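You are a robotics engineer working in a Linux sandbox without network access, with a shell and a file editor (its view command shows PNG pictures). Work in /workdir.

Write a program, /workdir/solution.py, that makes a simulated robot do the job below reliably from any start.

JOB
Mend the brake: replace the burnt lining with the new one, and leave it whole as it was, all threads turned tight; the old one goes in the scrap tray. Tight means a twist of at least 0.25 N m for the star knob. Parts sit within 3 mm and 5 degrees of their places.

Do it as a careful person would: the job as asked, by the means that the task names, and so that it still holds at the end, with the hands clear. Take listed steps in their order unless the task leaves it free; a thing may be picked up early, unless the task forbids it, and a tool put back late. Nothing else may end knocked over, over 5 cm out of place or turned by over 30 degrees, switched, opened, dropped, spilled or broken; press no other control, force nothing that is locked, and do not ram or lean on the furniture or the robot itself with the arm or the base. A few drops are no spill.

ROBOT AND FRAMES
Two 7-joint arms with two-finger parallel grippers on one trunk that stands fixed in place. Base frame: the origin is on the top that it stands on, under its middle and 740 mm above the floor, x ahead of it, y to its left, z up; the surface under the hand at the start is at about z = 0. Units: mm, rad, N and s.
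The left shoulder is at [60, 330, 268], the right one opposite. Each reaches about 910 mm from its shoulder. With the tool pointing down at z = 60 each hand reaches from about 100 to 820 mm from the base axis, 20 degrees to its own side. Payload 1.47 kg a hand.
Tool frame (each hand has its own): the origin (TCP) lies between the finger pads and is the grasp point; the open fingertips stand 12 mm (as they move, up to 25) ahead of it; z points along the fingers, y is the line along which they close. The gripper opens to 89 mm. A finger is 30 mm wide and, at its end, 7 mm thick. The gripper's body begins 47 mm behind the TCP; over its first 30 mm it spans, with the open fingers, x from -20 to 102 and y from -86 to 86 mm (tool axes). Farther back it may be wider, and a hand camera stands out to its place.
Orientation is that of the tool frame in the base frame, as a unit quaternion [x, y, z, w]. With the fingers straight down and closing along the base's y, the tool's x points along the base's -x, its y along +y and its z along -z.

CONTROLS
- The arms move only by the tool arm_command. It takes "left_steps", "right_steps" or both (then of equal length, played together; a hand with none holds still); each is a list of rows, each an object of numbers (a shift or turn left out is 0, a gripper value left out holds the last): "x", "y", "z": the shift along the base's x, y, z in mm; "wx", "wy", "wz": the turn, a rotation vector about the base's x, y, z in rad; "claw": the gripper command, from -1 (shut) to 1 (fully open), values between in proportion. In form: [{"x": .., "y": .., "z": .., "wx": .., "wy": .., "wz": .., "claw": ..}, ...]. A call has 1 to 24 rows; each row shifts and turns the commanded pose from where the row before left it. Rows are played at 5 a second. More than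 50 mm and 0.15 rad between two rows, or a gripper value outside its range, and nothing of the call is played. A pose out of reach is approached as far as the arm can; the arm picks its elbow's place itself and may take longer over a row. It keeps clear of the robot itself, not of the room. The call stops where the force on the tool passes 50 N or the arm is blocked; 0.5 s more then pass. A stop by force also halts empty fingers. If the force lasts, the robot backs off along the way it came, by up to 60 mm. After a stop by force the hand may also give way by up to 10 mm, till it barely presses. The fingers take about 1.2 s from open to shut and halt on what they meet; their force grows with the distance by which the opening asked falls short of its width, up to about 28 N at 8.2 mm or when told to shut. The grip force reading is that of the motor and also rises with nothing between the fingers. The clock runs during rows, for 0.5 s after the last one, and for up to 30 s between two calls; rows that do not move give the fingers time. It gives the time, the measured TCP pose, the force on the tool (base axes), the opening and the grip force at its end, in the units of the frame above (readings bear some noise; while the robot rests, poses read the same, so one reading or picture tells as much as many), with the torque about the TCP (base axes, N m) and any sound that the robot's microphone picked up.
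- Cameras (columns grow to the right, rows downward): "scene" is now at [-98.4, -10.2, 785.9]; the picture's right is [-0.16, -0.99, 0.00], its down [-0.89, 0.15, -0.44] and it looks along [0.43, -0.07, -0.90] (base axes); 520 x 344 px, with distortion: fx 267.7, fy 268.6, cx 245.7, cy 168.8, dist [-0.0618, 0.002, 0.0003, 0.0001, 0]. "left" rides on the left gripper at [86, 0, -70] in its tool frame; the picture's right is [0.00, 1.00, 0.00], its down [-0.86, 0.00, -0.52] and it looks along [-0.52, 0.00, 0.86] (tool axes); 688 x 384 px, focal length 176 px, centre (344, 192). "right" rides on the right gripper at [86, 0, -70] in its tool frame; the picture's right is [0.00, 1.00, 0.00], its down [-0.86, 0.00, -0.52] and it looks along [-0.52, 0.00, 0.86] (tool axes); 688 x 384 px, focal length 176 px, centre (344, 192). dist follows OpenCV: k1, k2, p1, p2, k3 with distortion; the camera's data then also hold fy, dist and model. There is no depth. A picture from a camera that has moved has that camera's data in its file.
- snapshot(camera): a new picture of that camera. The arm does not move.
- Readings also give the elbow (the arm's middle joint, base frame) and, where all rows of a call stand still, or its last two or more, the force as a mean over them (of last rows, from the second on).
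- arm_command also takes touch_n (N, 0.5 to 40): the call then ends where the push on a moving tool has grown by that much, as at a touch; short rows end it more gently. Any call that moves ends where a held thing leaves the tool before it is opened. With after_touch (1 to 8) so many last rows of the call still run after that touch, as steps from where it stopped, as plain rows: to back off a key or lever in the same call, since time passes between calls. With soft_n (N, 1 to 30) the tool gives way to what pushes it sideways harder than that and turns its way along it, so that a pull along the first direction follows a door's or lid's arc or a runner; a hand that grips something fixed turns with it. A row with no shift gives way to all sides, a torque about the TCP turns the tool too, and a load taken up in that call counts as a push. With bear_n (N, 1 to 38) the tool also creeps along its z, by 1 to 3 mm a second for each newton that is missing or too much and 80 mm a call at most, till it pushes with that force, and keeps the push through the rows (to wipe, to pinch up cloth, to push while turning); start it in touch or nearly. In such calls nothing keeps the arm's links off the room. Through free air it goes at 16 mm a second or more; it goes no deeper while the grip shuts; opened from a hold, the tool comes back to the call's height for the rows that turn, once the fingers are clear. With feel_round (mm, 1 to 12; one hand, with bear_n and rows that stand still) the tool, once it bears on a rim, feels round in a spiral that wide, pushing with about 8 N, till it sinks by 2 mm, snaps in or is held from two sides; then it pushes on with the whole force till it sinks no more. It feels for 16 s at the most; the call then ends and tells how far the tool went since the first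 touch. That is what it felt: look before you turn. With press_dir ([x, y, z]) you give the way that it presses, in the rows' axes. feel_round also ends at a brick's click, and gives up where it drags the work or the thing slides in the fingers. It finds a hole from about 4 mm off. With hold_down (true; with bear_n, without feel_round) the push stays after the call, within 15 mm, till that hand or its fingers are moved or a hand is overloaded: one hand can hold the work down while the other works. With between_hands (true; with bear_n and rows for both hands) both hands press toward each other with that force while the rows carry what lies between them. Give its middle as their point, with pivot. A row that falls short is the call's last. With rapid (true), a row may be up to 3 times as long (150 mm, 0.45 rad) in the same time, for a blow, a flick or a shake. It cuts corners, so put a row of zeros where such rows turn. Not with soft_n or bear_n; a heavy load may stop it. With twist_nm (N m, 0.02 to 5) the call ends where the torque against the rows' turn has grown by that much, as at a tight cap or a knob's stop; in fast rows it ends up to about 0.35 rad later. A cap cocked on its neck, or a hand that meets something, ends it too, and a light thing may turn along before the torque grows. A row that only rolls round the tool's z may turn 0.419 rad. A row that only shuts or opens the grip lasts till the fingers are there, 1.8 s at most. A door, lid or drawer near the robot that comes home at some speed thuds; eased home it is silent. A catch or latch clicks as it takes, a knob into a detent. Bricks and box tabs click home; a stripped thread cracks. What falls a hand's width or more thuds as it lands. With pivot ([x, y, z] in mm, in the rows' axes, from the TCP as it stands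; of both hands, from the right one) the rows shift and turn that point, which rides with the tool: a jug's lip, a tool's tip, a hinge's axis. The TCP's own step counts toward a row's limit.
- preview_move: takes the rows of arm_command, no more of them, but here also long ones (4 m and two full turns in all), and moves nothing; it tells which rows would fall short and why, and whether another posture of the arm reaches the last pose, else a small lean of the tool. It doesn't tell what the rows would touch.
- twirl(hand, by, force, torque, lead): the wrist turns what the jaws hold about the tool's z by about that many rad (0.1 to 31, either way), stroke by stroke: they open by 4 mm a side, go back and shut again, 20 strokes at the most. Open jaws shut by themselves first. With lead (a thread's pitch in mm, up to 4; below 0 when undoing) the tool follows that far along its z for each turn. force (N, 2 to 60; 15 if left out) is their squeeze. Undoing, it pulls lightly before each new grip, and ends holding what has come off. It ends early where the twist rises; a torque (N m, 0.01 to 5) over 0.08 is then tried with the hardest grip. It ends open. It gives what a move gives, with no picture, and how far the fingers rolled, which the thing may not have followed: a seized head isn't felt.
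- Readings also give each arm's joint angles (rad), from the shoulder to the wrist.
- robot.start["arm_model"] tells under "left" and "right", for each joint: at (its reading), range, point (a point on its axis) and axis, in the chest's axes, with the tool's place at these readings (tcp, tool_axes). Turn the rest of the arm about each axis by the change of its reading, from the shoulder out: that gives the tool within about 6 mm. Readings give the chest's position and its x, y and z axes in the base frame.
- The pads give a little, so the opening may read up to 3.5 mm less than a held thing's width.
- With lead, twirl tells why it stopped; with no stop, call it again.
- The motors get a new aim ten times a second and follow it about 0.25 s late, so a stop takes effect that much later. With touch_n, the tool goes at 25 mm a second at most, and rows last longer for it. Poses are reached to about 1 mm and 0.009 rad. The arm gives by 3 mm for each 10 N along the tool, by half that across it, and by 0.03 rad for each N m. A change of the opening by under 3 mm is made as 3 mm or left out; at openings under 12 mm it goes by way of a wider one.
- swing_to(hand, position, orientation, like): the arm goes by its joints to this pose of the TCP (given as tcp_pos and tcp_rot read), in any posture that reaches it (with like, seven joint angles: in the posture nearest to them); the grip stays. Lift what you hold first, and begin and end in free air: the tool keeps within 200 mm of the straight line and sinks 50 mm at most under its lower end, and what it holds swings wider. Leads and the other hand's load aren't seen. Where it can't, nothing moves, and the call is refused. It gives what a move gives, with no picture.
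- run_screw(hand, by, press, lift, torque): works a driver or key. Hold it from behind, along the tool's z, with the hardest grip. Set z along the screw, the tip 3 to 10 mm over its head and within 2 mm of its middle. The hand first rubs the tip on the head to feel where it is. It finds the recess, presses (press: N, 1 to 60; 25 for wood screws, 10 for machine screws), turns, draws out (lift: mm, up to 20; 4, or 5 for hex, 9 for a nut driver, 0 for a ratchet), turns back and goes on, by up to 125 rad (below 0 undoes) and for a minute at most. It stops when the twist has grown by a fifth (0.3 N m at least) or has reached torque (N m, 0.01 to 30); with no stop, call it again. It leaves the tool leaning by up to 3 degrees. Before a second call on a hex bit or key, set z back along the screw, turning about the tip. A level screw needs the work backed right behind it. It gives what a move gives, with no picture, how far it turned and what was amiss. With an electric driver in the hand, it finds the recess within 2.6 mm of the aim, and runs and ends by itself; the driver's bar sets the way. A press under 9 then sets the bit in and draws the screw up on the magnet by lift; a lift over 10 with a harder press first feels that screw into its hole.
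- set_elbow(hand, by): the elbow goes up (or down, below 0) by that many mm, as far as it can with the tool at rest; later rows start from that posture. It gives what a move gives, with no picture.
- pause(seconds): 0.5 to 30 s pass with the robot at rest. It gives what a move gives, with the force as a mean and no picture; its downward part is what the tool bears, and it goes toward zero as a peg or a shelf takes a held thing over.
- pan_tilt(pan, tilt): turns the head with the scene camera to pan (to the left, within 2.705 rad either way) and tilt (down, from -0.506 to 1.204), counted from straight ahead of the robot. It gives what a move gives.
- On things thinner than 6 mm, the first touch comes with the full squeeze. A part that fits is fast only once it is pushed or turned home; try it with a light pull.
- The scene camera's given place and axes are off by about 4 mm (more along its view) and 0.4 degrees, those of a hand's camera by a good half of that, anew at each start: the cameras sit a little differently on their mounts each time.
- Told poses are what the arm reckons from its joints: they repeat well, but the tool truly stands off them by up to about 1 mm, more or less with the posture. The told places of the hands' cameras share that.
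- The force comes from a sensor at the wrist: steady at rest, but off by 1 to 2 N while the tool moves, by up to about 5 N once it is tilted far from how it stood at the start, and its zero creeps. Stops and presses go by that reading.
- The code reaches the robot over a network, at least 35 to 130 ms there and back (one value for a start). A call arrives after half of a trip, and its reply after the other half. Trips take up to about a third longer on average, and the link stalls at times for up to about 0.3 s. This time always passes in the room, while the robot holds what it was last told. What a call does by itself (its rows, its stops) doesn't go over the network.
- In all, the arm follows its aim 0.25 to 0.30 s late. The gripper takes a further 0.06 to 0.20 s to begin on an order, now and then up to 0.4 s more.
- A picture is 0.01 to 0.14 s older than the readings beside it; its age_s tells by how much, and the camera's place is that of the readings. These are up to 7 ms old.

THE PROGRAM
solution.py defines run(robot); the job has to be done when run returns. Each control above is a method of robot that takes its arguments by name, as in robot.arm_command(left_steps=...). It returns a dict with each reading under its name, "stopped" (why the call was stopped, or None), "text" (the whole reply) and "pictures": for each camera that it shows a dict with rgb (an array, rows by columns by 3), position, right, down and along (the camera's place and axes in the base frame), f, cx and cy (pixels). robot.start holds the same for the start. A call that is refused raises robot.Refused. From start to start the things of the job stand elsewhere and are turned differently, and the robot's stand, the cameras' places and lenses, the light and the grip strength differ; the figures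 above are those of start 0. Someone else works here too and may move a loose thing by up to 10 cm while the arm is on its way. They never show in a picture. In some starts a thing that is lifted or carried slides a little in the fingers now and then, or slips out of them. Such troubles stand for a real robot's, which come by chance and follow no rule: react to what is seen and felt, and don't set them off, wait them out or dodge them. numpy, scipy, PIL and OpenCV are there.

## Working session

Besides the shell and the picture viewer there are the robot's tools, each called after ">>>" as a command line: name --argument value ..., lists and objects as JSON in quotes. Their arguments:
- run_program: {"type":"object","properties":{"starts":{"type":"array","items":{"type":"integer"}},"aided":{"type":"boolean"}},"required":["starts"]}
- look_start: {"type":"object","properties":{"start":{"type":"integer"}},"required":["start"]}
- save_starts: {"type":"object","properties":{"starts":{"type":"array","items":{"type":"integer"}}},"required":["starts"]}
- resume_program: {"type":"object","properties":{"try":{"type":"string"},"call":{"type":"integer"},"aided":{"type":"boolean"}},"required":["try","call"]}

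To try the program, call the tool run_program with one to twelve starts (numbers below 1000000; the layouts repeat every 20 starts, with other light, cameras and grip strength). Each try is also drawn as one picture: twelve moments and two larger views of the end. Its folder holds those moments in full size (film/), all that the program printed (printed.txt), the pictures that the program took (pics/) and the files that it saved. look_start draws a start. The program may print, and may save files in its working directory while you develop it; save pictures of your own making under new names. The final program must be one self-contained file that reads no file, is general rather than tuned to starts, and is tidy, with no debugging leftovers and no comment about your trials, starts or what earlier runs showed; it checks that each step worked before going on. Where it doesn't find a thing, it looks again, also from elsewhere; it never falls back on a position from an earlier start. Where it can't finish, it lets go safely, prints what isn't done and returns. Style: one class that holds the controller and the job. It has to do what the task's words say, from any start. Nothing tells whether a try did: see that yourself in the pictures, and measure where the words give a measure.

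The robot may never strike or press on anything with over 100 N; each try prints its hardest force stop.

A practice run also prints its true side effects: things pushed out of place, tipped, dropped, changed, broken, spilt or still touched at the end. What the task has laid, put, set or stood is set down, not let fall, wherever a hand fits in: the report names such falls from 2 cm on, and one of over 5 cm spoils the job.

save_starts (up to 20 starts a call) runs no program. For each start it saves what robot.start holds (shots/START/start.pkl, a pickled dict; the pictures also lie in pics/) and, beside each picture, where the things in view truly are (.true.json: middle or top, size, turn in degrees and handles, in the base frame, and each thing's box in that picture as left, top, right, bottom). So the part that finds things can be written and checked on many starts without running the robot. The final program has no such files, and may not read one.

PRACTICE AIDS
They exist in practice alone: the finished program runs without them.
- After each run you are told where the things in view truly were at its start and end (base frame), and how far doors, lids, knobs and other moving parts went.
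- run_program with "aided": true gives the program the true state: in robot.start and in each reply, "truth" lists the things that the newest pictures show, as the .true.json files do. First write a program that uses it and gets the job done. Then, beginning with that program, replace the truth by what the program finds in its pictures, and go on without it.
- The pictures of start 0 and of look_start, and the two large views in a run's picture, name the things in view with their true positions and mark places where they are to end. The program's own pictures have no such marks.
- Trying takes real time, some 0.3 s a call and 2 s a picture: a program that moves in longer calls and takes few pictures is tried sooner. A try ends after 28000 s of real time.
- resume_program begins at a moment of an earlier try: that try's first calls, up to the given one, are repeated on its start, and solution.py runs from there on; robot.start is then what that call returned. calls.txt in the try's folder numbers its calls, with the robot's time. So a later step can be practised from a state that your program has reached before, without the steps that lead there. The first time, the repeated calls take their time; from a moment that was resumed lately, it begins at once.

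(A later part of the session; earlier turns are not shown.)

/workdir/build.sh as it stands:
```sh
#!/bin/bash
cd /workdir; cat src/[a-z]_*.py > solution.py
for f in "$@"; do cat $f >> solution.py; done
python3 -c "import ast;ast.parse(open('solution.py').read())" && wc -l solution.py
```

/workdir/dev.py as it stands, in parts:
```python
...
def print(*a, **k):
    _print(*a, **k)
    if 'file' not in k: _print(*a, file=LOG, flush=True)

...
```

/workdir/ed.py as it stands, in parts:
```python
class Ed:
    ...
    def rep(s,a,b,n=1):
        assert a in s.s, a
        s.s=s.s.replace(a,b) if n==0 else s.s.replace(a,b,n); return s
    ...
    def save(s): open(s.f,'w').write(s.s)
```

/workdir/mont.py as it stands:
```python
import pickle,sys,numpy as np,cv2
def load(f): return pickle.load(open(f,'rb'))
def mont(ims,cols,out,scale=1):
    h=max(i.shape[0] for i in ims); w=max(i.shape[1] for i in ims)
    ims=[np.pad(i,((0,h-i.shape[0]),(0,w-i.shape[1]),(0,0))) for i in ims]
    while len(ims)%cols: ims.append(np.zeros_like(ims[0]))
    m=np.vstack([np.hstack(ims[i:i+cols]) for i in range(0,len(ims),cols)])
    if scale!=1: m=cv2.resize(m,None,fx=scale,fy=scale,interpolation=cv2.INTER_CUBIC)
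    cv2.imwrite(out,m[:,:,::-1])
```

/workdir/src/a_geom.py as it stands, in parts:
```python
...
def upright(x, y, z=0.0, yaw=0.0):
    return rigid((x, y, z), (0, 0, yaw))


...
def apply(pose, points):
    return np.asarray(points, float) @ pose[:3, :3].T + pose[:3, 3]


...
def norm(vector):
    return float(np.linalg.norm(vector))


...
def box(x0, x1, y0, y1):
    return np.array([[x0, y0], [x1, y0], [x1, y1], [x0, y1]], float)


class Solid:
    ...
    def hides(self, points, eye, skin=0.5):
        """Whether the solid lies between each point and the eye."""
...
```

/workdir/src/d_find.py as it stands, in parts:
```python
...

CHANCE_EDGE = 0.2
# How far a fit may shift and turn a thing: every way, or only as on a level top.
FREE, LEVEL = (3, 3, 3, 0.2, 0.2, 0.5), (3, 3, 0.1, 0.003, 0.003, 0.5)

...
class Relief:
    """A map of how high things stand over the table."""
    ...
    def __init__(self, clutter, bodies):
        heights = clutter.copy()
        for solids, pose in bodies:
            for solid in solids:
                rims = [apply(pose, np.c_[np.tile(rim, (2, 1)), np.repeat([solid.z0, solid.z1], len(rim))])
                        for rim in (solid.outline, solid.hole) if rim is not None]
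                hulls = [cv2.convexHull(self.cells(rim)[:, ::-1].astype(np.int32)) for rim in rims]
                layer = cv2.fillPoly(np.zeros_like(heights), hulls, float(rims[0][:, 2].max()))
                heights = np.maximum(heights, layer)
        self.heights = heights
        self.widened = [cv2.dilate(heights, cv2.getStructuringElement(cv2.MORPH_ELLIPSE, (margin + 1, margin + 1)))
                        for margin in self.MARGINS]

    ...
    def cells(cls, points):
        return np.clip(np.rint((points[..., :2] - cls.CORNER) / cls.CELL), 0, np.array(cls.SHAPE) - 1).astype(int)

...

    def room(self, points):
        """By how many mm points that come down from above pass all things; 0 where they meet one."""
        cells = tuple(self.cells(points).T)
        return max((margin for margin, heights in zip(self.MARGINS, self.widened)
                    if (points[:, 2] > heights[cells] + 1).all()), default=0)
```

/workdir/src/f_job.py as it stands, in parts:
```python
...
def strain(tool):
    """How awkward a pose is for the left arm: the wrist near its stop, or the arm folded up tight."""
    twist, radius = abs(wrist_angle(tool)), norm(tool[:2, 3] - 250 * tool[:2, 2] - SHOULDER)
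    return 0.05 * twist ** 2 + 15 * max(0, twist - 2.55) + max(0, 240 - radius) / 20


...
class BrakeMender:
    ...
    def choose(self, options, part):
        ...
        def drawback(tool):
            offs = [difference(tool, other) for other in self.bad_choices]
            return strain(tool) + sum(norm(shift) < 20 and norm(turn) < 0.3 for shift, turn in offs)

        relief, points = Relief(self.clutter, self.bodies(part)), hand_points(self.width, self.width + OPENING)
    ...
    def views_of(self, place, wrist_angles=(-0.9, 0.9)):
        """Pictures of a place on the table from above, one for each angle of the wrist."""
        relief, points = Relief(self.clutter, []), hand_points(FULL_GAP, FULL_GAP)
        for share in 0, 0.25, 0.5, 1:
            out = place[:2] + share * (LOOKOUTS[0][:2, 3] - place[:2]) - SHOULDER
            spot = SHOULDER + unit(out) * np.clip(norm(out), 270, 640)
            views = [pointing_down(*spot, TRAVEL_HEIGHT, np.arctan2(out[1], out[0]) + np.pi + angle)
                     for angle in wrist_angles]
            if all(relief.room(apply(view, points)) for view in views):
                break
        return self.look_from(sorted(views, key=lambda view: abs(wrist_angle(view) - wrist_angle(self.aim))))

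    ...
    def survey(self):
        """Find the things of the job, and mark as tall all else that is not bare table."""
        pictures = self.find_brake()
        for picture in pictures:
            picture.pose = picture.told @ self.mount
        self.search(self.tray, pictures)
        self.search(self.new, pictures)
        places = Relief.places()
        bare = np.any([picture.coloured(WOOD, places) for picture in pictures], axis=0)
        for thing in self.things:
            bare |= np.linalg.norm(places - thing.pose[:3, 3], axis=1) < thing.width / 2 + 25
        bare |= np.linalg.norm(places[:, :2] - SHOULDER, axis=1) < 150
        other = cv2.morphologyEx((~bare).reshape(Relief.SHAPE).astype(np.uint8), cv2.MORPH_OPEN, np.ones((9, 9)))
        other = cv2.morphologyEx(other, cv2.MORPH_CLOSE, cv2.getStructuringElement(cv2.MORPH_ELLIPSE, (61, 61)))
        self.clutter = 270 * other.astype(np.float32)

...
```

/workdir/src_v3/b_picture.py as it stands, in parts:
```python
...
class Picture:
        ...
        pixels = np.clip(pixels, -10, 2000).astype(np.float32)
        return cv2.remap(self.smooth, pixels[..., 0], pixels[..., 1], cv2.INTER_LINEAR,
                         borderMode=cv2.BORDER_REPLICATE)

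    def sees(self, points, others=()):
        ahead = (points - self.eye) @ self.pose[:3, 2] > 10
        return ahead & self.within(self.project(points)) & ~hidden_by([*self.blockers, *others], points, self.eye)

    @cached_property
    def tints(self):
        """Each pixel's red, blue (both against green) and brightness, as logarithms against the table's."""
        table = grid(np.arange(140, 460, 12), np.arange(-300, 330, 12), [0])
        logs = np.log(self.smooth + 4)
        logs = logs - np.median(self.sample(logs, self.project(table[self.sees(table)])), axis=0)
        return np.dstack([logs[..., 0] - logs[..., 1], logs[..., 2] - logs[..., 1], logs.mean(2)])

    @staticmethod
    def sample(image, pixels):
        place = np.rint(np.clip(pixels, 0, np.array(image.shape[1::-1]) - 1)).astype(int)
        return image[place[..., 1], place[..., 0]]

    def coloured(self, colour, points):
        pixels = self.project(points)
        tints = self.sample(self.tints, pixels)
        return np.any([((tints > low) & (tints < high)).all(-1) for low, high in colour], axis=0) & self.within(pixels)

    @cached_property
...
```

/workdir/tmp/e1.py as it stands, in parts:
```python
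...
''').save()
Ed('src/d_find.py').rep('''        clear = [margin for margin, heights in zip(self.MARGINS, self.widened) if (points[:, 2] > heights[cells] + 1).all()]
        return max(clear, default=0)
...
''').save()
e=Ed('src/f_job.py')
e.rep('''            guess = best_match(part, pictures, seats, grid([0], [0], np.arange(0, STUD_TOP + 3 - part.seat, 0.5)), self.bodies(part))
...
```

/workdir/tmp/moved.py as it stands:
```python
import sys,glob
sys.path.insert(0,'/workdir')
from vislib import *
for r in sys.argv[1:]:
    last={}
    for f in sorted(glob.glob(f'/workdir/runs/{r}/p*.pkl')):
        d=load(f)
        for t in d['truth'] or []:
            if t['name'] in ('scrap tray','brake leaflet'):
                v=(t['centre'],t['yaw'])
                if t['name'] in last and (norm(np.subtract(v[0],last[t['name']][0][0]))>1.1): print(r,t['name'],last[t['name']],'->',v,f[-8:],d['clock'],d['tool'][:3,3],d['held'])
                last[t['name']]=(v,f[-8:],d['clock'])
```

View /workdir/tmp/v4.png

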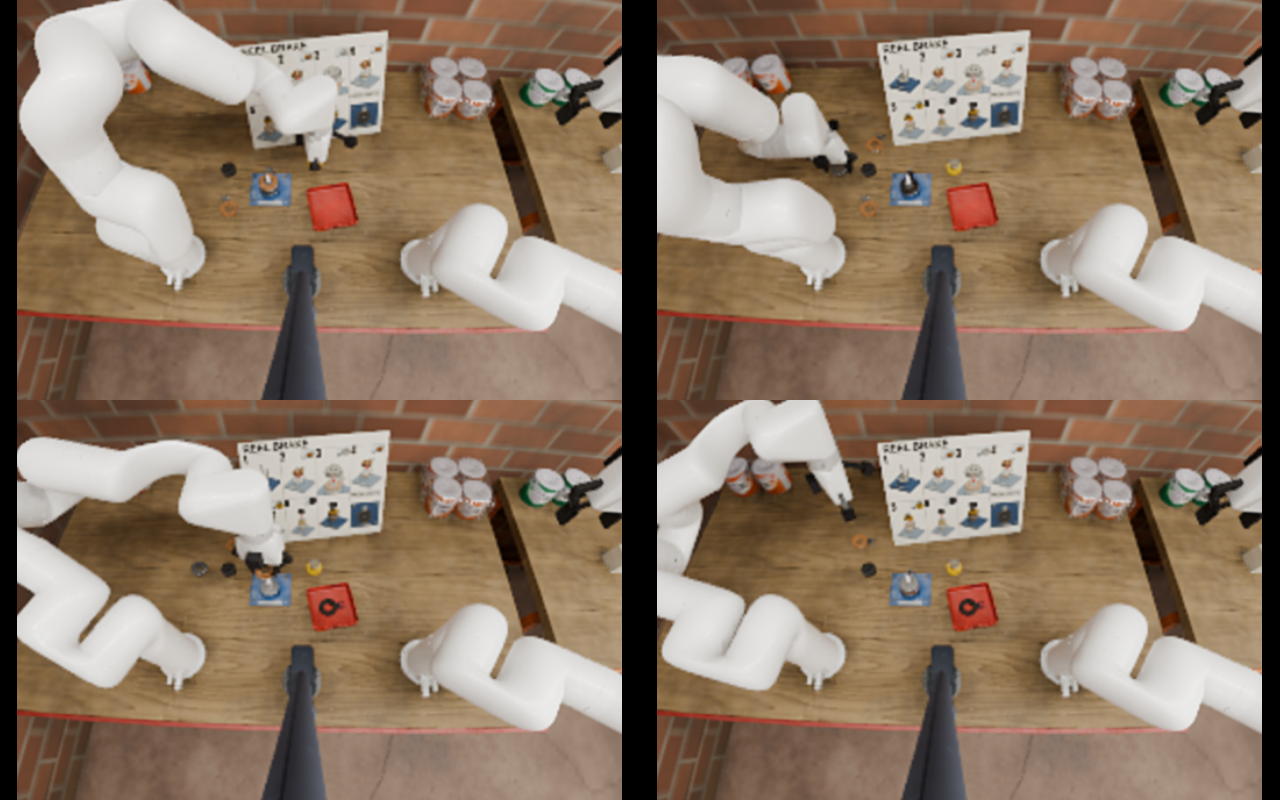

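```bash
cd /workdir && cp solution.py final_037.py && ./build.sh dev.py && python3 - <<'EOF'
import json,glob,numpy as np
fs=sorted(glob.glob('runs/037_start83/pics/*.json'))
sn=[l.split() for l in open('runs/037_start83/calls.txt') if 'snapshot' in l]
for f,s in list(zip(fs[3:],sn))[12:26]:
    d=json.load(open(f)); a=np.array(d['along']); dn=np.array(d['down'])
    z=0.86*a-0.52*dn; x=-0.52*a-0.86*dn
    print(s[0],s[1],f.split('/')[-1], 'cam',np.round(d['position']), 'tcp',np.round(np.array(d['position'])-86*x+70*z))
EOF
cat shots/3/pics/*scene*.true.json 2>/dev/null | python3 -c "import json,sys; d=json.load(sys.stdin); print([t for t in (d if isinstance(d,list) else d['things']) if 'leaf' in t['name']])"
```

```text
1611 solution.py
43 97.5 053_left.json cam [173.  97. 260.] tcp [260. 100. 190.]
101 197.5 123_left.json cam [338. 317. 148.] tcp [322. 231.  78.]
107 204.5 129_left.json cam [326. 319. 152.] tcp [325. 232.  83.]
111 211.9 134_left.json cam [257.  14. 221.] tcp [258. 101. 150.]
118 223.6 142_left.json cam [ 342. -114.  141.] tcp [342. -28.  71.]
124 230.4 148_left.json cam [ 343. -114.  146.] tcp [344. -28.  75.]
127 234.9 151_left.json cam [344. 100. 208.] tcp [257. 101. 138.]
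134 247.7 159_left.json cam [501. 198. 140.] tcp [421. 232.  70.]
140 254.3 166_left.json cam [501. 199. 146.] tcp [421. 232.  76.]
143 258.1 169_left.json cam [344. 101. 196.] tcp [257. 101. 126.]
150 270.6 177_left.json cam [414. 329. 141.] tcp [328. 330.  70.]
156 277.2 184_left.json cam [415. 330. 148.] tcp [329. 330.  76.]
159 281.3 187_left.json cam [294. 105. 222.] tcp [254. 101. 119.]
166 297.8 195_left.json cam [ 221. -105.  202.] tcp [209. -67.  98.]
[{'name': 'brake leaflet', 'centre': [545.0, -25.0, 133.0], 'size': [420.0, 193.0, 265.0], 'yaw': -79.0, 'tilt': 0, 'foot_top_z': [0.0, 265.0], 'box': [185, 11, 334, 123]}]
```

>>> run_program --starts '[83]' --aided true

```text
start 83: the program ran to its end; ended at 569 s after 334 calls; force stops 0; side effects: none; picture: runs/038_start83/film.png
truly, at the start (base frame, mm): lining middle [212.0, 223.0, 6.0], turned -65.0 degrees; brake disc middle [260.0, 100.0, 58.0], turned -90.0 degrees; lining middle [272.0, 100.0, 69.0], turned -90.0 degrees; spring plate middle [260.0, 100.0, 91.0], turned -90.0 degrees; star knob middle [260.0, 100.0, 119.0], turned -90.0 degrees; burnt lining middle [272.0, 100.0, 46.0], turned -90.0 degrees; scrap top [214.0, -81.0, 4.0], turned -78.0 degrees; brake leaflet middle [545.0, -25.0, 133.0], turned -79.0 degrees
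truly, at the end (base frame, mm): lining middle [270.0, 100.0, 46.0], turned -90.0 degrees; brake disc middle [260.0, 100.0, 57.0], turned -89.0 degrees; lining middle [272.0, 100.0, 69.0], turned -90.0 degrees; spring plate middle [260.0, 99.0, 91.0], turned -107.0 degrees; star knob middle [260.0, 100.0, 119.0], turned -34.0 degrees; burnt lining middle [213.0, -83.0, 10.0], turned -168.0 degrees; scrap top [214.0, -81.0, 4.0], turned -78.0 degrees; scrap tray middle [214.0, -81.0, 13.0], turned -78.0 degrees; brake leaflet middle [553.0, -28.0, 133.0], turned -81.0 degrees
The brake is mended.
mount [-0.64 -0.28  5.75] [0.44 0.15 0.05] pictures 47 cpu 56
```

```bash
cd /workdir && python3 tmp/moved.py 038_start83; grep -n "choose\|PARK\|TAKE\|stop\|twists" runs/038_start83/log.txt | cut -c1-200 | head -40; cat > tmp/v5.py <<'EOF'
import sys; sys.path.insert(0,'/workdir')
from vislib import *
run=sys.argv[1]
im=cv2.imread(f'/workdir/runs/{run}/clutter.png')[::-1,::-1].copy()
d=load(f'/workdir/runs/{run}/p001.pkl')
for f in sorted(glob.glob(f'/workdir/runs/{run}/p*.pkl')):
    t=[t for t in load(f)['truth'] or [] if 'leaf' in t['name']]
    if t: t=t[0]; break
print(t)
P=upright(*t['centre'][:2],0,np.radians(t['yaw']))
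c=apply(P,np.c_[box(-210,210,-96.5,96.5),np.zeros(4)])
print(c)
cv2.polylines(im,[Relief.cells(c)[:,::-1].astype(np.int32)],True,(0,0,255),1)
cv2.imwrite('/workdir/tmp/v5.png',cv2.resize(im[::-1,::-1],None,fx=2,fy=2,interpolation=cv2.INTER_NEAREST))
EOF
python3 tmp/v5.py 038_start83
```

```text
038_start83 brake leaflet (([545.0, -25.0, 133.0], -79.0), 'p019.pkl', 247.1) -> ([551.0, -27.0, 133.0], -80.0) p020.pkl 259.9 [422.1 231.8  70.8] upper lining
038_start83 brake leaflet (([551.0, -27.0, 133.0], -80.0), 'p037.pkl', 381.6) -> ([553.0, -28.0, 133.0], -81.0) p038.pkl 385.2 [422.3 231.3  73.6] None
13:  88.3 TAKE star knob
14:  88.3   choose star knob [259.2  100.32 139.85] yaw 2 lean 0 wrist -2.24 j [-0.3 -1.   0.8]
16: 107.7     stop: row 1 (the force on the tool changed  [259.7 101.  141.9] F [7.1, -2.0, 0.0] T [0.15, 0.43, 0.05]
17: 119.7     stop: row 2 (the force on the tool changed  [260.  100.2 142.5] F [3.9, -1.4, 0.2] T [-0.04, -0.09, -0.03]
18: 130.8     stop: row 1 (the force on the tool changed  [259.7 101.  143.6] F [3.1, -1.8, 0.7] T [-0.16, -0.19, 0.02]
19: 143.3     stop: row 3 (the force on the tool changed  [259.7 100.1 144.9] F [4.2, -0.6, 0.1] T [0.03, -0.03, -0.04]
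20: 155.8     stop: row 4 (the force on the tool changed  [259.8 100.1 145.7] F [3.9, -0.9, 0.0] T [-0.08, 0.01, -0.02]
21: 168.1     stop: row 5 (the force on the tool changed  [259.9 100.9 146.9] F [4.9, -4.5, 0.4] T [0.04, 0.04, 0.0]
22: 181.3     stop: row 3 (the force on the tool changed  [259.8 100.9 147. ] F [0.4, -3.0, 0.5] T [0.0, 0.0, 0.0]
23: 193.3     stop: row 3 (the force on the tool changed  [259.3 100.6 149.8] F [2.0, -1.1, 0.2] T [0.03, -0.07, 0.0]
24: 206.8 PARK star knob
25: 206.8   choose star knob [323.96 231.91  32.63] yaw -100 lean 0 wrist 1.75 j [-0.3 -0.9  1. ]
27: 214.1     stop: row 5 (the force on the tool changed  [325.2 231.9  33.1] F [0.2, 0.1, 0.9] T [-0.03, 0.03, 0.0]
30: 216.4 TAKE spring plate
31: 216.4   choose spring plate [259.2  100.32 100.24] yaw 90 lean 0 wrist -0.72 j [-0.5 -0.6  1. ]
33: 232.8 PARK spring plate
34: 232.8   choose spring plate [342.9  -27.45  25.9 ] yaw 90 lean 0 wrist -0.67 j [ 0.4 -0.5  0.5]
36: 240.3     stop: row 6 (the force on the tool changed  [344.  -27.1  25.9] F [0.4, 0.1, 0.5] T [-0.08, 0.04, 0.01]
39: 242.5 TAKE upper lining
40: 242.5   choose upper lining [259.2  100.32  88.5 ] yaw 180 lean 0 wrist 0.85 j [0.3 0.2 0.6]
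42: 256.7 PARK upper lining
43: 256.7   choose upper lining [422.14 231.89  24.9 ] yaw 158 lean 0 wrist -0.13 j [ 0.2 -0.6  0.7]
45: 264.5     stop: row 5 (the force on the tool changed  [422.1 231.7  25.1] F [0.6, 0.5, 0.8] T [-0.05, 0.06, 0.0]
48: 266.7 TAKE brake disc
49: 266.7   choose brake disc [259.2  100.32  75.87] yaw 180 lean 0 wrist 0.85 j [-0.  -0.   0.3]
51: 280.3 PARK brake disc
52: 280.3   choose brake disc [330.21 327.45  25.5 ] yaw 180 lean 1 wrist 0.00 j [ 0.2 -0.6  0.6]
54: 288.1     stop: row 6 (the force on the tool changed  [331.  327.6  25.7] F [0.3, 0.3, -1.2] T [-0.05, 0.04, 0.0]
57: 290.3 TAKE burnt lining
58: 290.3   choose burnt lining [255.21  99.81  68.95] yaw -173 lean 30 wrist 0.99 j [-0.1 -0.4  0.1]
61: 305.8   choose burnt lining [208.76 -67.39  33.53] yaw 109 lean 30 wrist -0.03 j [ 0.9 -0.6  0.2]
64: 315.6     stop: row 6 (the force on the tool changed  [209.4 -68.   33.4] F [-0.3, -0.1, 1.1] T [0.04, -0.01, 0.03]
67: 317.8 TAKE new lining
68: 317.8   choose new lining [201.01 217.63  24.48] yaw -154 lean 0 wrist 1.12 j [ 1.5  0.  -0.4]
71: 331.8   choose new lining [259.68  99.98  77.  ] yaw 180 lean 0 wrist 0.85 j [ 1.4 -1.3 -1.3]
80: 349.3 TAKE brake disc
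81: 349.3   choose brake disc [330.73 327.85  24.86] yaw -179 lean 0 wrist 0.02 j [ 2.1 -1.  -1.2]
84: 360.6   choose brake disc [259.23  99.79  79.61] yaw -178 lean 0 wrist 0.89 j [ 1.3 -1.6 -1.5]
91: 374.7     stop: row 6 (the force on the tool changed  [259.  100.   94.1] F [0.3, 0.0, -0.6] T [-0.02, -0.01, -0.01]
96: 379.6     stop: row 13  the force on the tool changed [259.3  99.9  77. ] F [1.6, 0.4, -1.5] T [-0.01, -0.01, -0.01]
{'name': 'brake leaflet', 'centre': [545.0, -25.0, 133.0], 'size': [420.0, 193.0, 265.0], 'yaw': -79.0, 'tilt': 0, 'foot_top_z': [0.0, 265.0]}
[[ 410.2   162.73    0.  ]
 [ 490.34 -249.55    0.  ]
 [ 679.8  -212.73    0.  ]
 [ 599.66  199.55    0.  ]]
```

View /workdir/tmp/v5.png

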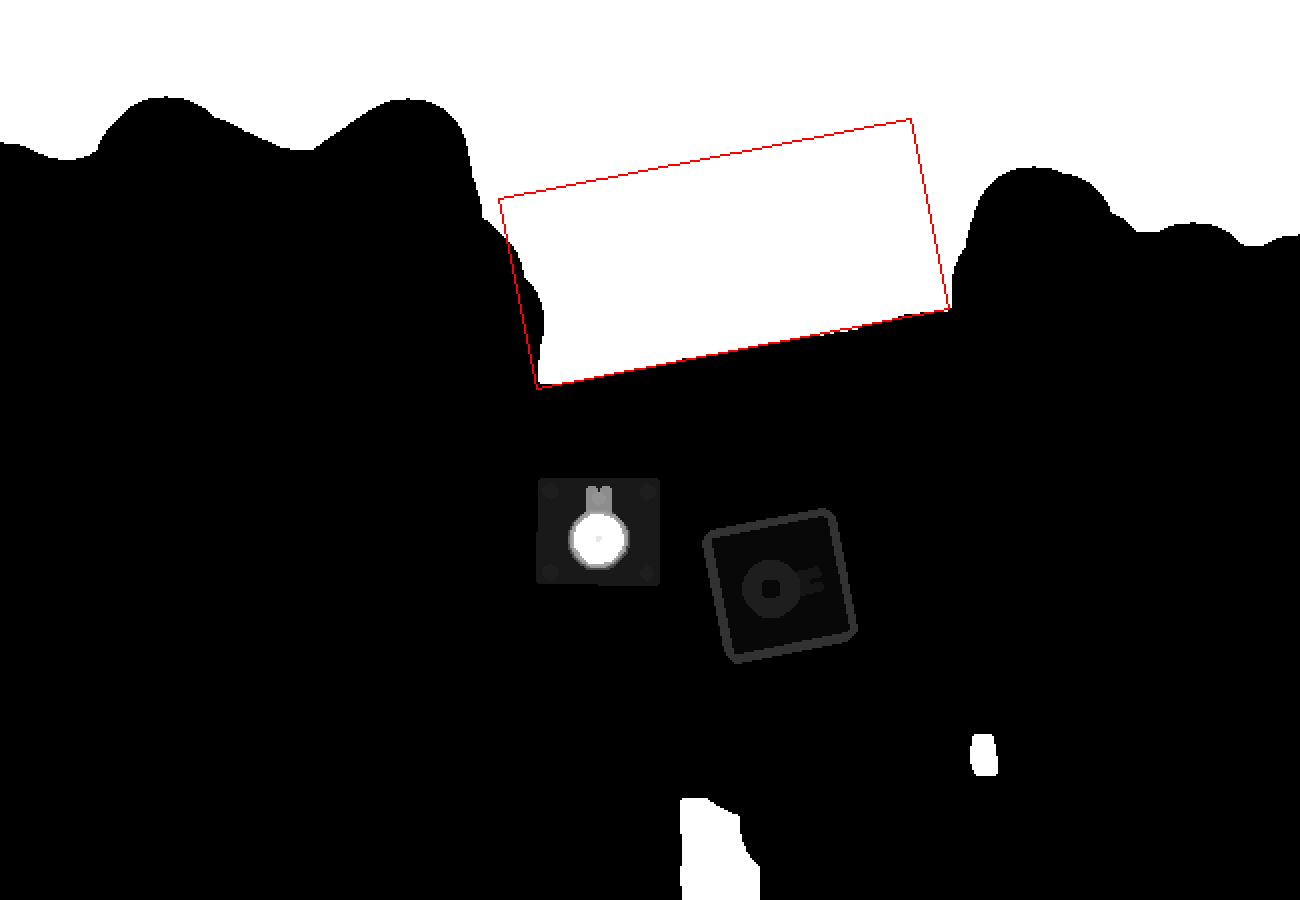

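```bash
cd /workdir && grep -h "twists" runs/038_start83/log.txt runs/036_*/log.txt | cut -c1-190; cat > tmp/e2.py <<'EOF'
import sys; sys.path.insert(0,'/workdir')
from ed import Ed
Ed('src/d_find.py').rep('''        self.heights = heights
''','''        self.clutter, self.heights = clutter, heights
''').rep('''    def room(self, points):
''','''    @cached_property
    def clutter_distances(self):
        return self.CELL * cv2.distanceTransform((self.clutter == 0).astype(np.uint8), cv2.DIST_L2, 5)

    def berth(self, points):
        """How far the points keep from the clutter, which may overhang the table that it hides."""
        low = points[points[:, 2] < CLUTTER_HEIGHT]
        return self.clutter_distances[tuple(self.cells(low).T)].min(initial=1e3)

    def room(self, points):
''').rep('''CHANCE_EDGE = 0.2
''','''CHANCE_EDGE = 0.2
CLUTTER_HEIGHT = 270.0
''').save()
e=Ed('src/f_job.py')
e.rep('self.clutter = 270 * other','self.clutter = CLUTTER_HEIGHT * other')
e.rep('''            return strain(tool) + sum(norm(shift) < 20 and norm(turn) < 0.3 for shift, turn in offs)
''','''            failures = sum(norm(shift) < 20 and norm(turn) < 0.3 for shift, turn in offs)
            return strain(tool) + failures + max(0, 40 - relief.berth(apply(tool, points))) / 15
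''')
e.rep('''            if all(relief.room(apply(view, points)) for view in views):
''','''            if all(relief.berth(apply(view, points)) > 15 for view in views):
''')
e.save()
EOF
python3 tmp/e2.py && ./build.sh dev.py
```

```text
 564.9   twists [0.0, 0.0, 0.14, 0.13, 0.17, 0.13, 0.16, 0.2, 0.25, 0.08, 0.33, 0.45, 0.37, 0.46] star knob [] q=0.00 s=-0.0
 554.5   twists [0.0, 0.0, 0.12, 0.15, 0.12, 0.18, 0.16, 0.15, 0.23, 0.16, 0.13, 0.19, 0.26, 0.34, 0.5, 0.37, 0.46] star knob [] q=0.00 s=-0.0
 606.4   twists [0.0, 0.0, 0.07, 0.06, 0.14, -0.03, 0.13, 0.11, 0.06, 0.26, 0.15, 0.29, 0.33, 0.45, 0.49] star knob [] q=0.00 s=-0.0
 545.4   twists [0.0, 0.0, 0.13, 0.18, 0.2, 0.11, 0.34, 0.22, 0.25, 0.48, 0.45] star knob [] q=0.00 s=-0.0
 584.8   twists [0.0, 0.0, 0.15, 0.17, 0.16, 0.2, 0.24, 0.22, 0.19, 0.28, 0.35, 0.33, 0.56, 0.49] star knob [] q=0.00 s=0.0
 642.4   twists [0.0, 0.0, 0.05, 0.21, 0.22, 0.08, 0.18, 0.14, 0.39, 0.38, 0.43, 0.36, 0.5] star knob [] q=0.00 s=0.0
 632.4   twists [0.0, 0.0, 0.15, 0.25, 0.28, 0.21, 0.39, 0.39, 0.42, 0.45] star knob [] q=0.00 s=-0.0
 570.7   twists [0.0, 0.0, 0.2, 0.19, 0.25, 0.21, 0.27, 0.35, 0.45, 0.44] star knob [] q=0.00 s=0.0
 537.5   twists [0.0, 0.0, 0.18, 0.0, 0.05, 0.05, 0.33, 0.4, 0.35, 0.49, 0.47] star knob [] q=0.00 s=-0.0
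 608.0   twists [0.0, 0.0, 0.11, 0.15, 0.18, 0.18, 0.23, 0.26, 0.31, 0.33, 0.26, 0.37, 0.32, 0.43, 0.58] star knob [] q=0.00 s=-0.0
 697.4   twists [0.0, 0.0, 0.11, 0.14, 0.09, 0.12, 0.13, 0.22, 0.22, 0.31, 0.28, 0.32, 0.43, 0.45] star knob [] q=0.00 s=-0.0
 603.3   twists [0.0, 0.0, 0.18, 0.1, -0.01, 0.29, 0.06, 0.16, 0.47, 0.38, 0.57] star knob [] q=0.00 s=-0.0
 577.8   twists [0.0, 0.0, 0.04, 0.1, 0.1, 0.12, 0.07, 0.09, 0.17, 0.17, 0.18, 0.26, 0.28, 0.37, 0.47, 0.47] star knob [] q=0.00 s=-0.0
1622 solution.py
```

>>> run_program --starts '[83,63,90,91,92,93,94,95,96,97,98,99]' --aided true

```text
start 83: the program ran to its end; ended at 605 s after 351 calls; force stops 0; side effects: none; picture: runs/039_start83/film.png
truly, at the start (base frame, mm): lining middle [212.0, 223.0, 6.0], turned -65.0 degrees; brake disc middle [260.0, 100.0, 58.0], turned -90.0 degrees; lining middle [272.0, 100.0, 69.0], turned -90.0 degrees; spring plate middle [260.0, 100.0, 91.0], turned -90.0 degrees; star knob middle [260.0, 100.0, 119.0], turned -90.0 degrees; burnt lining middle [272.0, 100.0, 46.0], turned -90.0 degrees; scrap top [214.0, -81.0, 4.0], turned -78.0 degrees; brake leaflet middle [545.0, -25.0, 133.0], turned -79.0 degrees
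truly, at the end (base frame, mm): lining middle [271.0, 100.0, 46.0], turned -89.0 degrees; brake disc middle [260.0, 100.0, 57.0], turned -91.0 degrees; lining middle [271.0, 100.0, 69.0], turned -90.0 degrees; spring plate middle [260.0, 100.0, 91.0], turned -99.0 degrees; star knob middle [260.0, 100.0, 119.0], turned 49.0 degrees; burnt lining middle [212.0, -83.0, 10.0], turned -168.0 degrees; scrap top [214.0, -81.0, 4.0], turned -78.0 degrees; scrap tray middle [214.0, -81.0, 13.0], turned -78.0 degrees; brake leaflet middle [545.0, -25.0, 133.0], turned -79.0 degrees
solution.py:731: RuntimeWarning: overflow encountered in multiply
  return self.CELL * cv2.distanceTransform((self.clutter == 0).astype(np.uint8), cv2.DIST_L2, 5)
The brake is mended.
mount [-0.58 -0.25  6.16] [0.37 0.08 0.03] pictures 51 cpu 62

start 63: the program ran to its end; ended at 629 s after 377 calls; force stops 0; side effects: none; picture: runs/039_start63/film.png
truly, at the start (base frame, mm): lining middle [212.0, 223.0, 6.0], turned -65.0 degrees; brake disc middle [260.0, 100.0, 58.0], turned -90.0 degrees; lining middle [272.0, 100.0, 69.0], turned -90.0 degrees; spring plate middle [260.0, 100.0, 91.0], turned -90.0 degrees; star knob middle [260.0, 100.0, 119.0], turned -90.0 degrees; burnt lining middle [272.0, 100.0, 46.0], turned -90.0 degrees; scrap top [214.0, -81.0, 4.0], turned -78.0 degrees; brake leaflet middle [545.0, -25.0, 133.0], turned -79.0 degrees; scrap tray middle [214.0, -81.0, 13.0], turned -78.0 degrees
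truly, at the end (base frame, mm): lining middle [271.0, 100.0, 46.0], turned -90.0 degrees; brake disc middle [260.0, 100.0, 57.0], turned -89.0 degrees; lining middle [272.0, 100.0, 69.0], turned -90.0 degrees; spring plate middle [259.0, 100.0, 91.0], turned -33.0 degrees; star knob middle [260.0, 100.0, 119.0], turned 54.0 degrees; burnt lining middle [214.0, -83.0, 10.0], turned -169.0 degrees; scrap top [214.0, -81.0, 4.0], turned -78.0 degrees; scrap tray middle [214.0, -81.0, 13.0], turned -78.0 degrees; brake leaflet middle [545.0, -25.0, 133.0], turned -79.0 degrees
solution.py:731: RuntimeWarning: overflow encountered in multiply
  return self.CELL * cv2.distanceTransform((self.clutter == 0).astype(np.uint8), cv2.DIST_L2, 5)
The brake is mended.
mount [-1.68  1.3   1.74] [0.08 0.1  0.05] pictures 57 cpu 68

start 90: the program ran to its end; ended at 575 s after 337 calls; force stops 0; side effects: none; picture: runs/039_start90/film.png
truly, at the start (base frame, mm): lining middle [268.0, 143.0, 6.0], turned 127.0 degrees; brake disc middle [310.0, 50.0, 58.0], turned -90.0 degrees; lining middle [322.0, 50.0, 69.0], turned -90.0 degrees; spring plate middle [310.0, 50.0, 91.0], turned -90.0 degrees; star knob middle [310.0, 50.0, 119.0], turned -90.0 degrees; burnt lining middle [322.0, 50.0, 46.0], turned -90.0 degrees; scrap top [202.0, -193.0, 4.0], turned -87.0 degrees; scrap tray middle [202.0, -193.0, 13.0], turned -87.0 degrees; brake leaflet middle [690.0, -4.0, 133.0], turned -93.0 degrees
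truly, at the end (base frame, mm): lining middle [321.0, 49.0, 46.0], turned -90.0 degrees; brake disc middle [310.0, 50.0, 57.0], turned -90.0 degrees; lining middle [322.0, 49.0, 69.0], turned -89.0 degrees; spring plate middle [310.0, 50.0, 91.0], turned -90.0 degrees; star knob middle [310.0, 50.0, 119.0], turned 82.0 degrees; burnt lining middle [201.0, -193.0, 10.0], turned -154.0 degrees; scrap top [202.0, -193.0, 4.0], turned -87.0 degrees; scrap tray middle [202.0, -193.0, 13.0], turned -87.0 degrees
solution.py:731: RuntimeWarning: overflow encountered in multiply
  return self.CELL * cv2.distanceTransform((self.clutter == 0).astype(np.uint8), cv2.DIST_L2, 5)
The brake is mended.
mount [-1.57  1.25  3.82] [0.17 0.08 0.04] pictures 48 cpu 67

start 91: the program ran to its end; ended at 650 s after 391 calls; force stops 0; side effects: none; picture: runs/039_start91/film.png
truly, at the start (base frame, mm): lining middle [327.0, 181.0, 6.0], turned 130.0 degrees; brake disc middle [310.0, 50.0, 58.0], turned -90.0 degrees; lining middle [322.0, 50.0, 69.0], turned -90.0 degrees; spring plate middle [310.0, 50.0, 91.0], turned -90.0 degrees; star knob middle [310.0, 50.0, 119.0], turned -90.0 degrees; burnt lining middle [322.0, 50.0, 46.0], turned -90.0 degrees; scrap top [308.0, -149.0, 4.0], turned -124.0 degrees; brake leaflet middle [620.0, -53.0, 133.0], turned -84.0 degrees; scrap tray middle [308.0, -149.0, 13.0], turned -124.0 degrees
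truly, at the end (base frame, mm): lining middle [321.0, 50.0, 46.0], turned -90.0 degrees; brake disc middle [310.0, 50.0, 57.0], turned -90.0 degrees; lining middle [323.0, 50.0, 69.0], turned -90.0 degrees; spring plate middle [309.0, 50.0, 91.0], turned -63.0 degrees; star knob middle [310.0, 50.0, 119.0], turned 94.0 degrees; burnt lining middle [309.0, -150.0, 10.0], turned -125.0 degrees; scrap top [308.0, -149.0, 4.0], turned -124.0 degrees; scrap tray middle [308.0, -149.0, 13.0], turned -124.0 degrees; brake leaflet middle [620.0, -53.0, 133.0], turned -84.0 degrees
solution.py:731: RuntimeWarning: overflow encountered in multiply
  return self.CELL * cv2.distanceTransform((self.clutter == 0).astype(np.uint8), cv2.DIST_L2, 5)
Trying again: the new lining slipped out of the fingers.
The brake is mended.
mount [ 1.13  2.63 -1.42] [0.29 0.03 0.02] pictures 59 cpu 67

start 92: the program ran to its end; ended at 577 s after 332 calls; force stops 0; side effects: none; picture: runs/039_start92/film.png
truly, at the start (base frame, mm): lining middle [209.0, 369.0, 6.0], turned -63.0 degrees; brake disc middle [260.0, 50.0, 58.0], turned -90.0 degrees; lining middle [272.0, 50.0, 69.0], turned -90.0 degrees; spring plate middle [260.0, 50.0, 91.0], turned -90.0 degrees; star knob middle [260.0, 50.0, 119.0], turned -90.0 degrees; burnt lining middle [272.0, 50.0, 46.0], turned -90.0 degrees; scrap top [224.0, -209.0, 4.0], turned -113.0 degrees; brake leaflet middle [541.0, -54.0, 133.0], turned -90.0 degrees; scrap tray middle [224.0, -209.0, 13.0], turned -113.0 degrees
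truly, at the end (base frame, mm): lining middle [271.0, 50.0, 46.0], turned -91.0 degrees; brake disc middle [260.0, 50.0, 57.0], turned -91.0 degrees; lining middle [271.0, 49.0, 69.0], turned -90.0 degrees; spring plate middle [260.0, 49.0, 91.0], turned -90.0 degrees; star knob middle [260.0, 50.0, 119.0], turned 80.0 degrees; burnt lining middle [224.0, -210.0, 10.0], turned -136.0 degrees; scrap top [224.0, -209.0, 4.0], turned -113.0 degrees; brake leaflet middle [541.0, -54.0, 133.0], turned -90.0 degrees; scrap tray middle [224.0, -209.0, 13.0], turned -113.0 degrees
solution.py:731: RuntimeWarning: overflow encountered in multiply
  return self.CELL * cv2.distanceTransform((self.clutter == 0).astype(np.uint8), cv2.DIST_L2, 5)
The brake is mended.
mount [2.37 1.76 0.81] [0.33 0.02 0.04] pictures 49 cpu 66

start 93: the program ran to its end; ended at 599 s after 350 calls; force stops 0; side effects: none; picture: runs/039_start93/film.png
truly, at the start (base frame, mm): lining middle [333.0, 169.0, 6.0], turned 140.0 degrees; brake disc middle [310.0, 50.0, 58.0], turned -90.0 degrees; lining middle [322.0, 50.0, 69.0], turned -90.0 degrees; spring plate middle [310.0, 50.0, 91.0], turned -90.0 degrees; star knob middle [310.0, 50.0, 119.0], turned -90.0 degrees; burnt lining middle [322.0, 50.0, 46.0], turned -90.0 degrees; scrap top [384.0, -162.0, 4.0], turned -58.0 degrees; scrap tray middle [384.0, -162.0, 13.0], turned -58.0 degrees; brake leaflet middle [629.0, 105.0, 133.0], turned -99.0 degrees
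truly, at the end (base frame, mm): lining middle [320.0, 50.0, 46.0], turned -89.0 degrees; brake disc middle [310.0, 50.0, 57.0], turned -90.0 degrees; lining middle [322.0, 50.0, 69.0], turned -90.0 degrees; spring plate middle [310.0, 49.0, 91.0], turned -106.0 degrees; star knob middle [310.0, 50.0, 119.0], turned 91.0 degrees; burnt lining middle [384.0, -162.0, 10.0], turned -58.0 degrees; scrap top [384.0, -162.0, 4.0], turned -58.0 degrees; scrap tray middle [384.0, -162.0, 13.0], turned -58.0 degrees; brake leaflet middle [629.0, 105.0, 133.0], turned -99.0 degrees
solution.py:731: RuntimeWarning: overflow encountered in multiply
  return self.CELL * cv2.distanceTransform((self.clutter == 0).astype(np.uint8), cv2.DIST_L2, 5)
The brake is mended.
mount [-1.12 -0.27 -1.68] [ 0.38 -0.06 -0.06] pictures 51 cpu 58

start 94: the program ran to its end; ended at 659 s after 478 calls; force stops 0; side effects: none; picture: runs/039_start94/film.png
truly, at the start (base frame, mm): lining middle [171.0, 241.0, 6.0], turned 21.0 degrees; brake disc middle [310.0, 50.0, 58.0], turned -90.0 degrees; lining middle [322.0, 50.0, 69.0], turned -90.0 degrees; spring plate middle [310.0, 50.0, 91.0], turned -90.0 degrees; star knob middle [310.0, 50.0, 119.0], turned -90.0 degrees; burnt lining middle [322.0, 50.0, 46.0], turned -90.0 degrees; scrap top [315.0, -266.0, 4.0], turned -111.0 degrees; brake leaflet middle [602.0, -58.0, 133.0], turned -104.0 degrees; scrap tray middle [315.0, -266.0, 13.0], turned -111.0 degrees
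truly, at the end (base frame, mm): lining middle [322.0, 50.0, 46.0], turned -90.0 degrees; brake disc middle [310.0, 50.0, 57.0], turned 179.0 degrees; lining middle [322.0, 50.0, 69.0], turned -90.0 degrees; spring plate middle [310.0, 49.0, 91.0], turned -64.0 degrees; star knob middle [310.0, 50.0, 119.0], turned 76.0 degrees; burnt lining middle [313.0, -266.0, 10.0], turned -111.0 degrees; scrap top [315.0, -266.0, 4.0], turned -111.0 degrees; brake leaflet middle [602.0, -58.0, 133.0], turned -104.0 degrees
solution.py:731: RuntimeWarning: overflow encountered in multiply
  return self.CELL * cv2.distanceTransform((self.clutter == 0).astype(np.uint8), cv2.DIST_L2, 5)
Trying again: there is no room for the hand at the new lining.
Trying again: there is no room for the hand at the new lining.
The arm keeps its posture: it found no way there; nothing moved
Trying again: the new lining slipped out of the fingers.
The brake is mended.
mount [-1.27 -2.11 -4.25] [ 0.23 -0.   -0.02] pictures 62 cpu 70

start 95: the program ran to its end; ended at 589 s after 340 calls; force stops 0; side effects: none; picture: runs/039_start95/film.png
truly, at the start (base frame, mm): lining middle [451.0, 112.0, 6.0], turned 155.0 degrees; brake disc middle [310.0, 50.0, 58.0], turned -90.0 degrees; lining middle [322.0, 50.0, 69.0], turned -90.0 degrees; spring plate middle [310.0, 50.0, 91.0], turned -90.0 degrees; star knob middle [310.0, 50.0, 119.0], turned -90.0 degrees; burnt lining middle [322.0, 50.0, 46.0], turned -90.0 degrees; scrap top [239.0, -112.0, 4.0], turned -118.0 degrees; scrap tray middle [239.0, -112.0, 13.0], turned -118.0 degrees; brake leaflet middle [659.0, 181.0, 133.0], turned -97.0 degrees
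truly, at the end (base frame, mm): lining middle [322.0, 50.0, 46.0], turned -90.0 degrees; brake disc middle [310.0, 50.0, 57.0], turned -89.0 degrees; lining middle [322.0, 50.0, 69.0], turned -90.0 degrees; spring plate middle [310.0, 49.0, 91.0], turned -59.0 degrees; star knob middle [310.0, 50.0, 119.0], turned 79.0 degrees; burnt lining middle [240.0, -113.0, 10.0], turned -140.0 degrees; scrap top [239.0, -112.0, 4.0], turned -118.0 degrees; scrap tray middle [239.0, -112.0, 13.0], turned -118.0 degrees
solution.py:731: RuntimeWarning: overflow encountered in multiply
  return self.CELL * cv2.distanceTransform((self.clutter == 0).astype(np.uint8), cv2.DIST_L2, 5)
The brake is mended.
mount [0.09 0.91 1.62] [-0.05 -0.3  -0.23] pictures 50 cpu 57

start 96: the program ran to its end; ended at 586 s after 329 calls; force stops 0; side effects: none; picture: runs/039_start96/film.png
truly, at the start (base frame, mm): lining middle [261.0, 235.0, 6.0], turned 103.0 degrees; brake disc middle [310.0, 50.0, 58.0], turned -90.0 degrees; lining middle [322.0, 50.0, 69.0], turned -90.0 degrees; spring plate middle [310.0, 50.0, 91.0], turned -90.0 degrees; star knob middle [310.0, 50.0, 119.0], turned -90.0 degrees; burnt lining middle [322.0, 50.0, 46.0], turned -90.0 degrees; scrap top [289.0, -231.0, 4.0], turned -78.0 degrees; brake leaflet middle [575.0, 4.0, 133.0], turned -109.0 degrees; scrap tray middle [289.0, -231.0, 13.0], turned -78.0 degrees
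truly, at the end (base frame, mm): lining middle [321.0, 50.0, 46.0], turned -90.0 degrees; brake disc middle [310.0, 50.0, 57.0], turned -91.0 degrees; lining middle [322.0, 50.0, 69.0], turned -90.0 degrees; spring plate middle [311.0, 49.0, 91.0], turned -61.0 degrees; star knob middle [310.0, 50.0, 119.0], turned 89.0 degrees; burnt lining middle [289.0, -232.0, 10.0], turned -168.0 degrees; scrap top [289.0, -231.0, 4.0], turned -78.0 degrees; brake leaflet middle [575.0, 4.0, 133.0], turned -109.0 degrees; scrap tray middle [289.0, -231.0, 13.0], turned -78.0 degrees
solution.py:731: RuntimeWarning: overflow encountered in multiply
  return self.CELL * cv2.distanceTransform((self.clutter == 0).astype(np.uint8), cv2.DIST_L2, 5)
The brake is mended.
mount [-1.42  0.12 -0.96] [ 0.07 -0.06 -0.06] pictures 47 cpu 75

start 97: the program ran to its end; ended at 612 s after 348 calls; force stops 0; side effects: none; picture: runs/039_start97/film.png
truly, at the start (base frame, mm): lining middle [154.0, 241.0, 6.0], turned -36.0 degrees; brake disc middle [310.0, 50.0, 58.0], turned -90.0 degrees; lining middle [322.0, 50.0, 69.0], turned -90.0 degrees; spring plate middle [310.0, 50.0, 91.0], turned -90.0 degrees; star knob middle [310.0, 50.0, 119.0], turned -90.0 degrees; burnt lining middle [322.0, 50.0, 46.0], turned -90.0 degrees; scrap top [214.0, -167.0, 4.0], turned -96.0 degrees; brake leaflet middle [624.0, 61.0, 133.0], turned -103.0 degrees; scrap tray middle [214.0, -167.0, 13.0], turned -96.0 degrees
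truly, at the end (base frame, mm): lining middle [321.0, 50.0, 46.0], turned -91.0 degrees; brake disc middle [310.0, 50.0, 57.0], turned -88.0 degrees; lining middle [322.0, 51.0, 69.0], turned -90.0 degrees; spring plate middle [310.0, 49.0, 91.0], turned -91.0 degrees; star knob middle [310.0, 50.0, 119.0], turned -114.0 degrees; burnt lining middle [213.0, -168.0, 10.0], turned 174.0 degrees; scrap top [214.0, -167.0, 4.0], turned -96.0 degrees; brake leaflet middle [624.0, 61.0, 133.0], turned -103.0 degrees; scrap tray middle [214.0, -167.0, 13.0], turned -96.0 degrees
solution.py:731: RuntimeWarning: overflow encountered in multiply
  return self.CELL * cv2.distanceTransform((self.clutter == 0).astype(np.uint8), cv2.DIST_L2, 5)
Trying again: the star knob slipped out of the fingers.
The brake is mended.
mount [ 0.29  1.26 -3.49] [ 0.33 -0.07 -0.01] pictures 53 cpu 60

start 98: the program ran to its end; ended at 583 s after 337 calls; force stops 0; side effects: none; picture: runs/039_start98/film.png
truly, at the start (base frame, mm): lining middle [200.0, 266.0, 6.0], turned 8.0 degrees; brake disc middle [310.0, 150.0, 58.0], turned -90.0 degrees; lining middle [322.0, 150.0, 69.0], turned -90.0 degrees; spring plate middle [310.0, 150.0, 91.0], turned -90.0 degrees; star knob middle [310.0, 150.0, 119.0], turned -90.0 degrees; burnt lining middle [322.0, 150.0, 46.0], turned -90.0 degrees; scrap top [366.0, -163.0, 4.0], turned -127.0 degrees; brake leaflet middle [582.0, 214.0, 133.0], turned -75.0 degrees; scrap tray middle [366.0, -163.0, 13.0], turned -127.0 degrees
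truly, at the end (base frame, mm): lining middle [321.0, 150.0, 46.0], turned -90.0 degrees; brake disc middle [310.0, 150.0, 57.0], turned -91.0 degrees; lining middle [322.0, 150.0, 69.0], turned -90.0 degrees; spring plate middle [311.0, 150.0, 91.0], turned -61.0 degrees; star knob middle [310.0, 150.0, 119.0], turned 84.0 degrees; burnt lining middle [367.0, -164.0, 10.0], turned -128.0 degrees; scrap top [366.0, -163.0, 4.0], turned -127.0 degrees; brake leaflet middle [582.0, 214.0, 133.0], turned -75.0 degrees
solution.py:731: RuntimeWarning: overflow encountered in multiply
  return self.CELL * cv2.distanceTransform((self.clutter == 0).astype(np.uint8), cv2.DIST_L2, 5)
Trying again: the fingers missed the new lining.
The brake is mended.
mount [ 0.19  0.78 -3.46] [-0.04  0.13  0.06] pictures 52 cpu 65

start 99: the program ran to its end; ended at 598 s after 372 calls; force stops 0; side effects: none; picture: runs/039_start99/film.png
truly, at the start (base frame, mm): lining middle [403.0, 138.0, 6.0], turned -35.0 degrees; brake disc middle [310.0, 150.0, 58.0], turned -90.0 degrees; lining middle [322.0, 150.0, 69.0], turned -90.0 degrees; spring plate middle [310.0, 150.0, 91.0], turned -90.0 degrees; star knob middle [310.0, 150.0, 119.0], turned -90.0 degrees; burnt lining middle [322.0, 150.0, 46.0], turned -90.0 degrees; scrap top [301.0, -140.0, 4.0], turned -114.0 degrees; scrap tray middle [301.0, -140.0, 13.0], turned -114.0 degrees; brake leaflet middle [640.0, 201.0, 133.0], turned -77.0 degrees
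truly, at the end (base frame, mm): lining middle [321.0, 150.0, 46.0], turned -91.0 degrees; brake disc middle [310.0, 150.0, 57.0], turned -89.0 degrees; lining middle [321.0, 150.0, 69.0], turned -90.0 degrees; spring plate middle [309.0, 149.0, 91.0], turned -61.0 degrees; star knob middle [310.0, 150.0, 119.0], turned 80.0 degrees; burnt lining middle [301.0, -141.0, 10.0], turned -113.0 degrees; scrap top [301.0, -140.0, 4.0], turned -114.0 degrees; brake leaflet middle [640.0, 201.0, 133.0], turned -77.0 degrees
solution.py:731: RuntimeWarning: overflow encountered in multiply
  return self.CELL * cv2.distanceTransform((self.clutter == 0).astype(np.uint8), cv2.DIST_L2, 5)
The brake is mended.
mount [ 1.44  0.31 -4.36] [0.19 0.16 0.11] pictures 57 cpu 59
```

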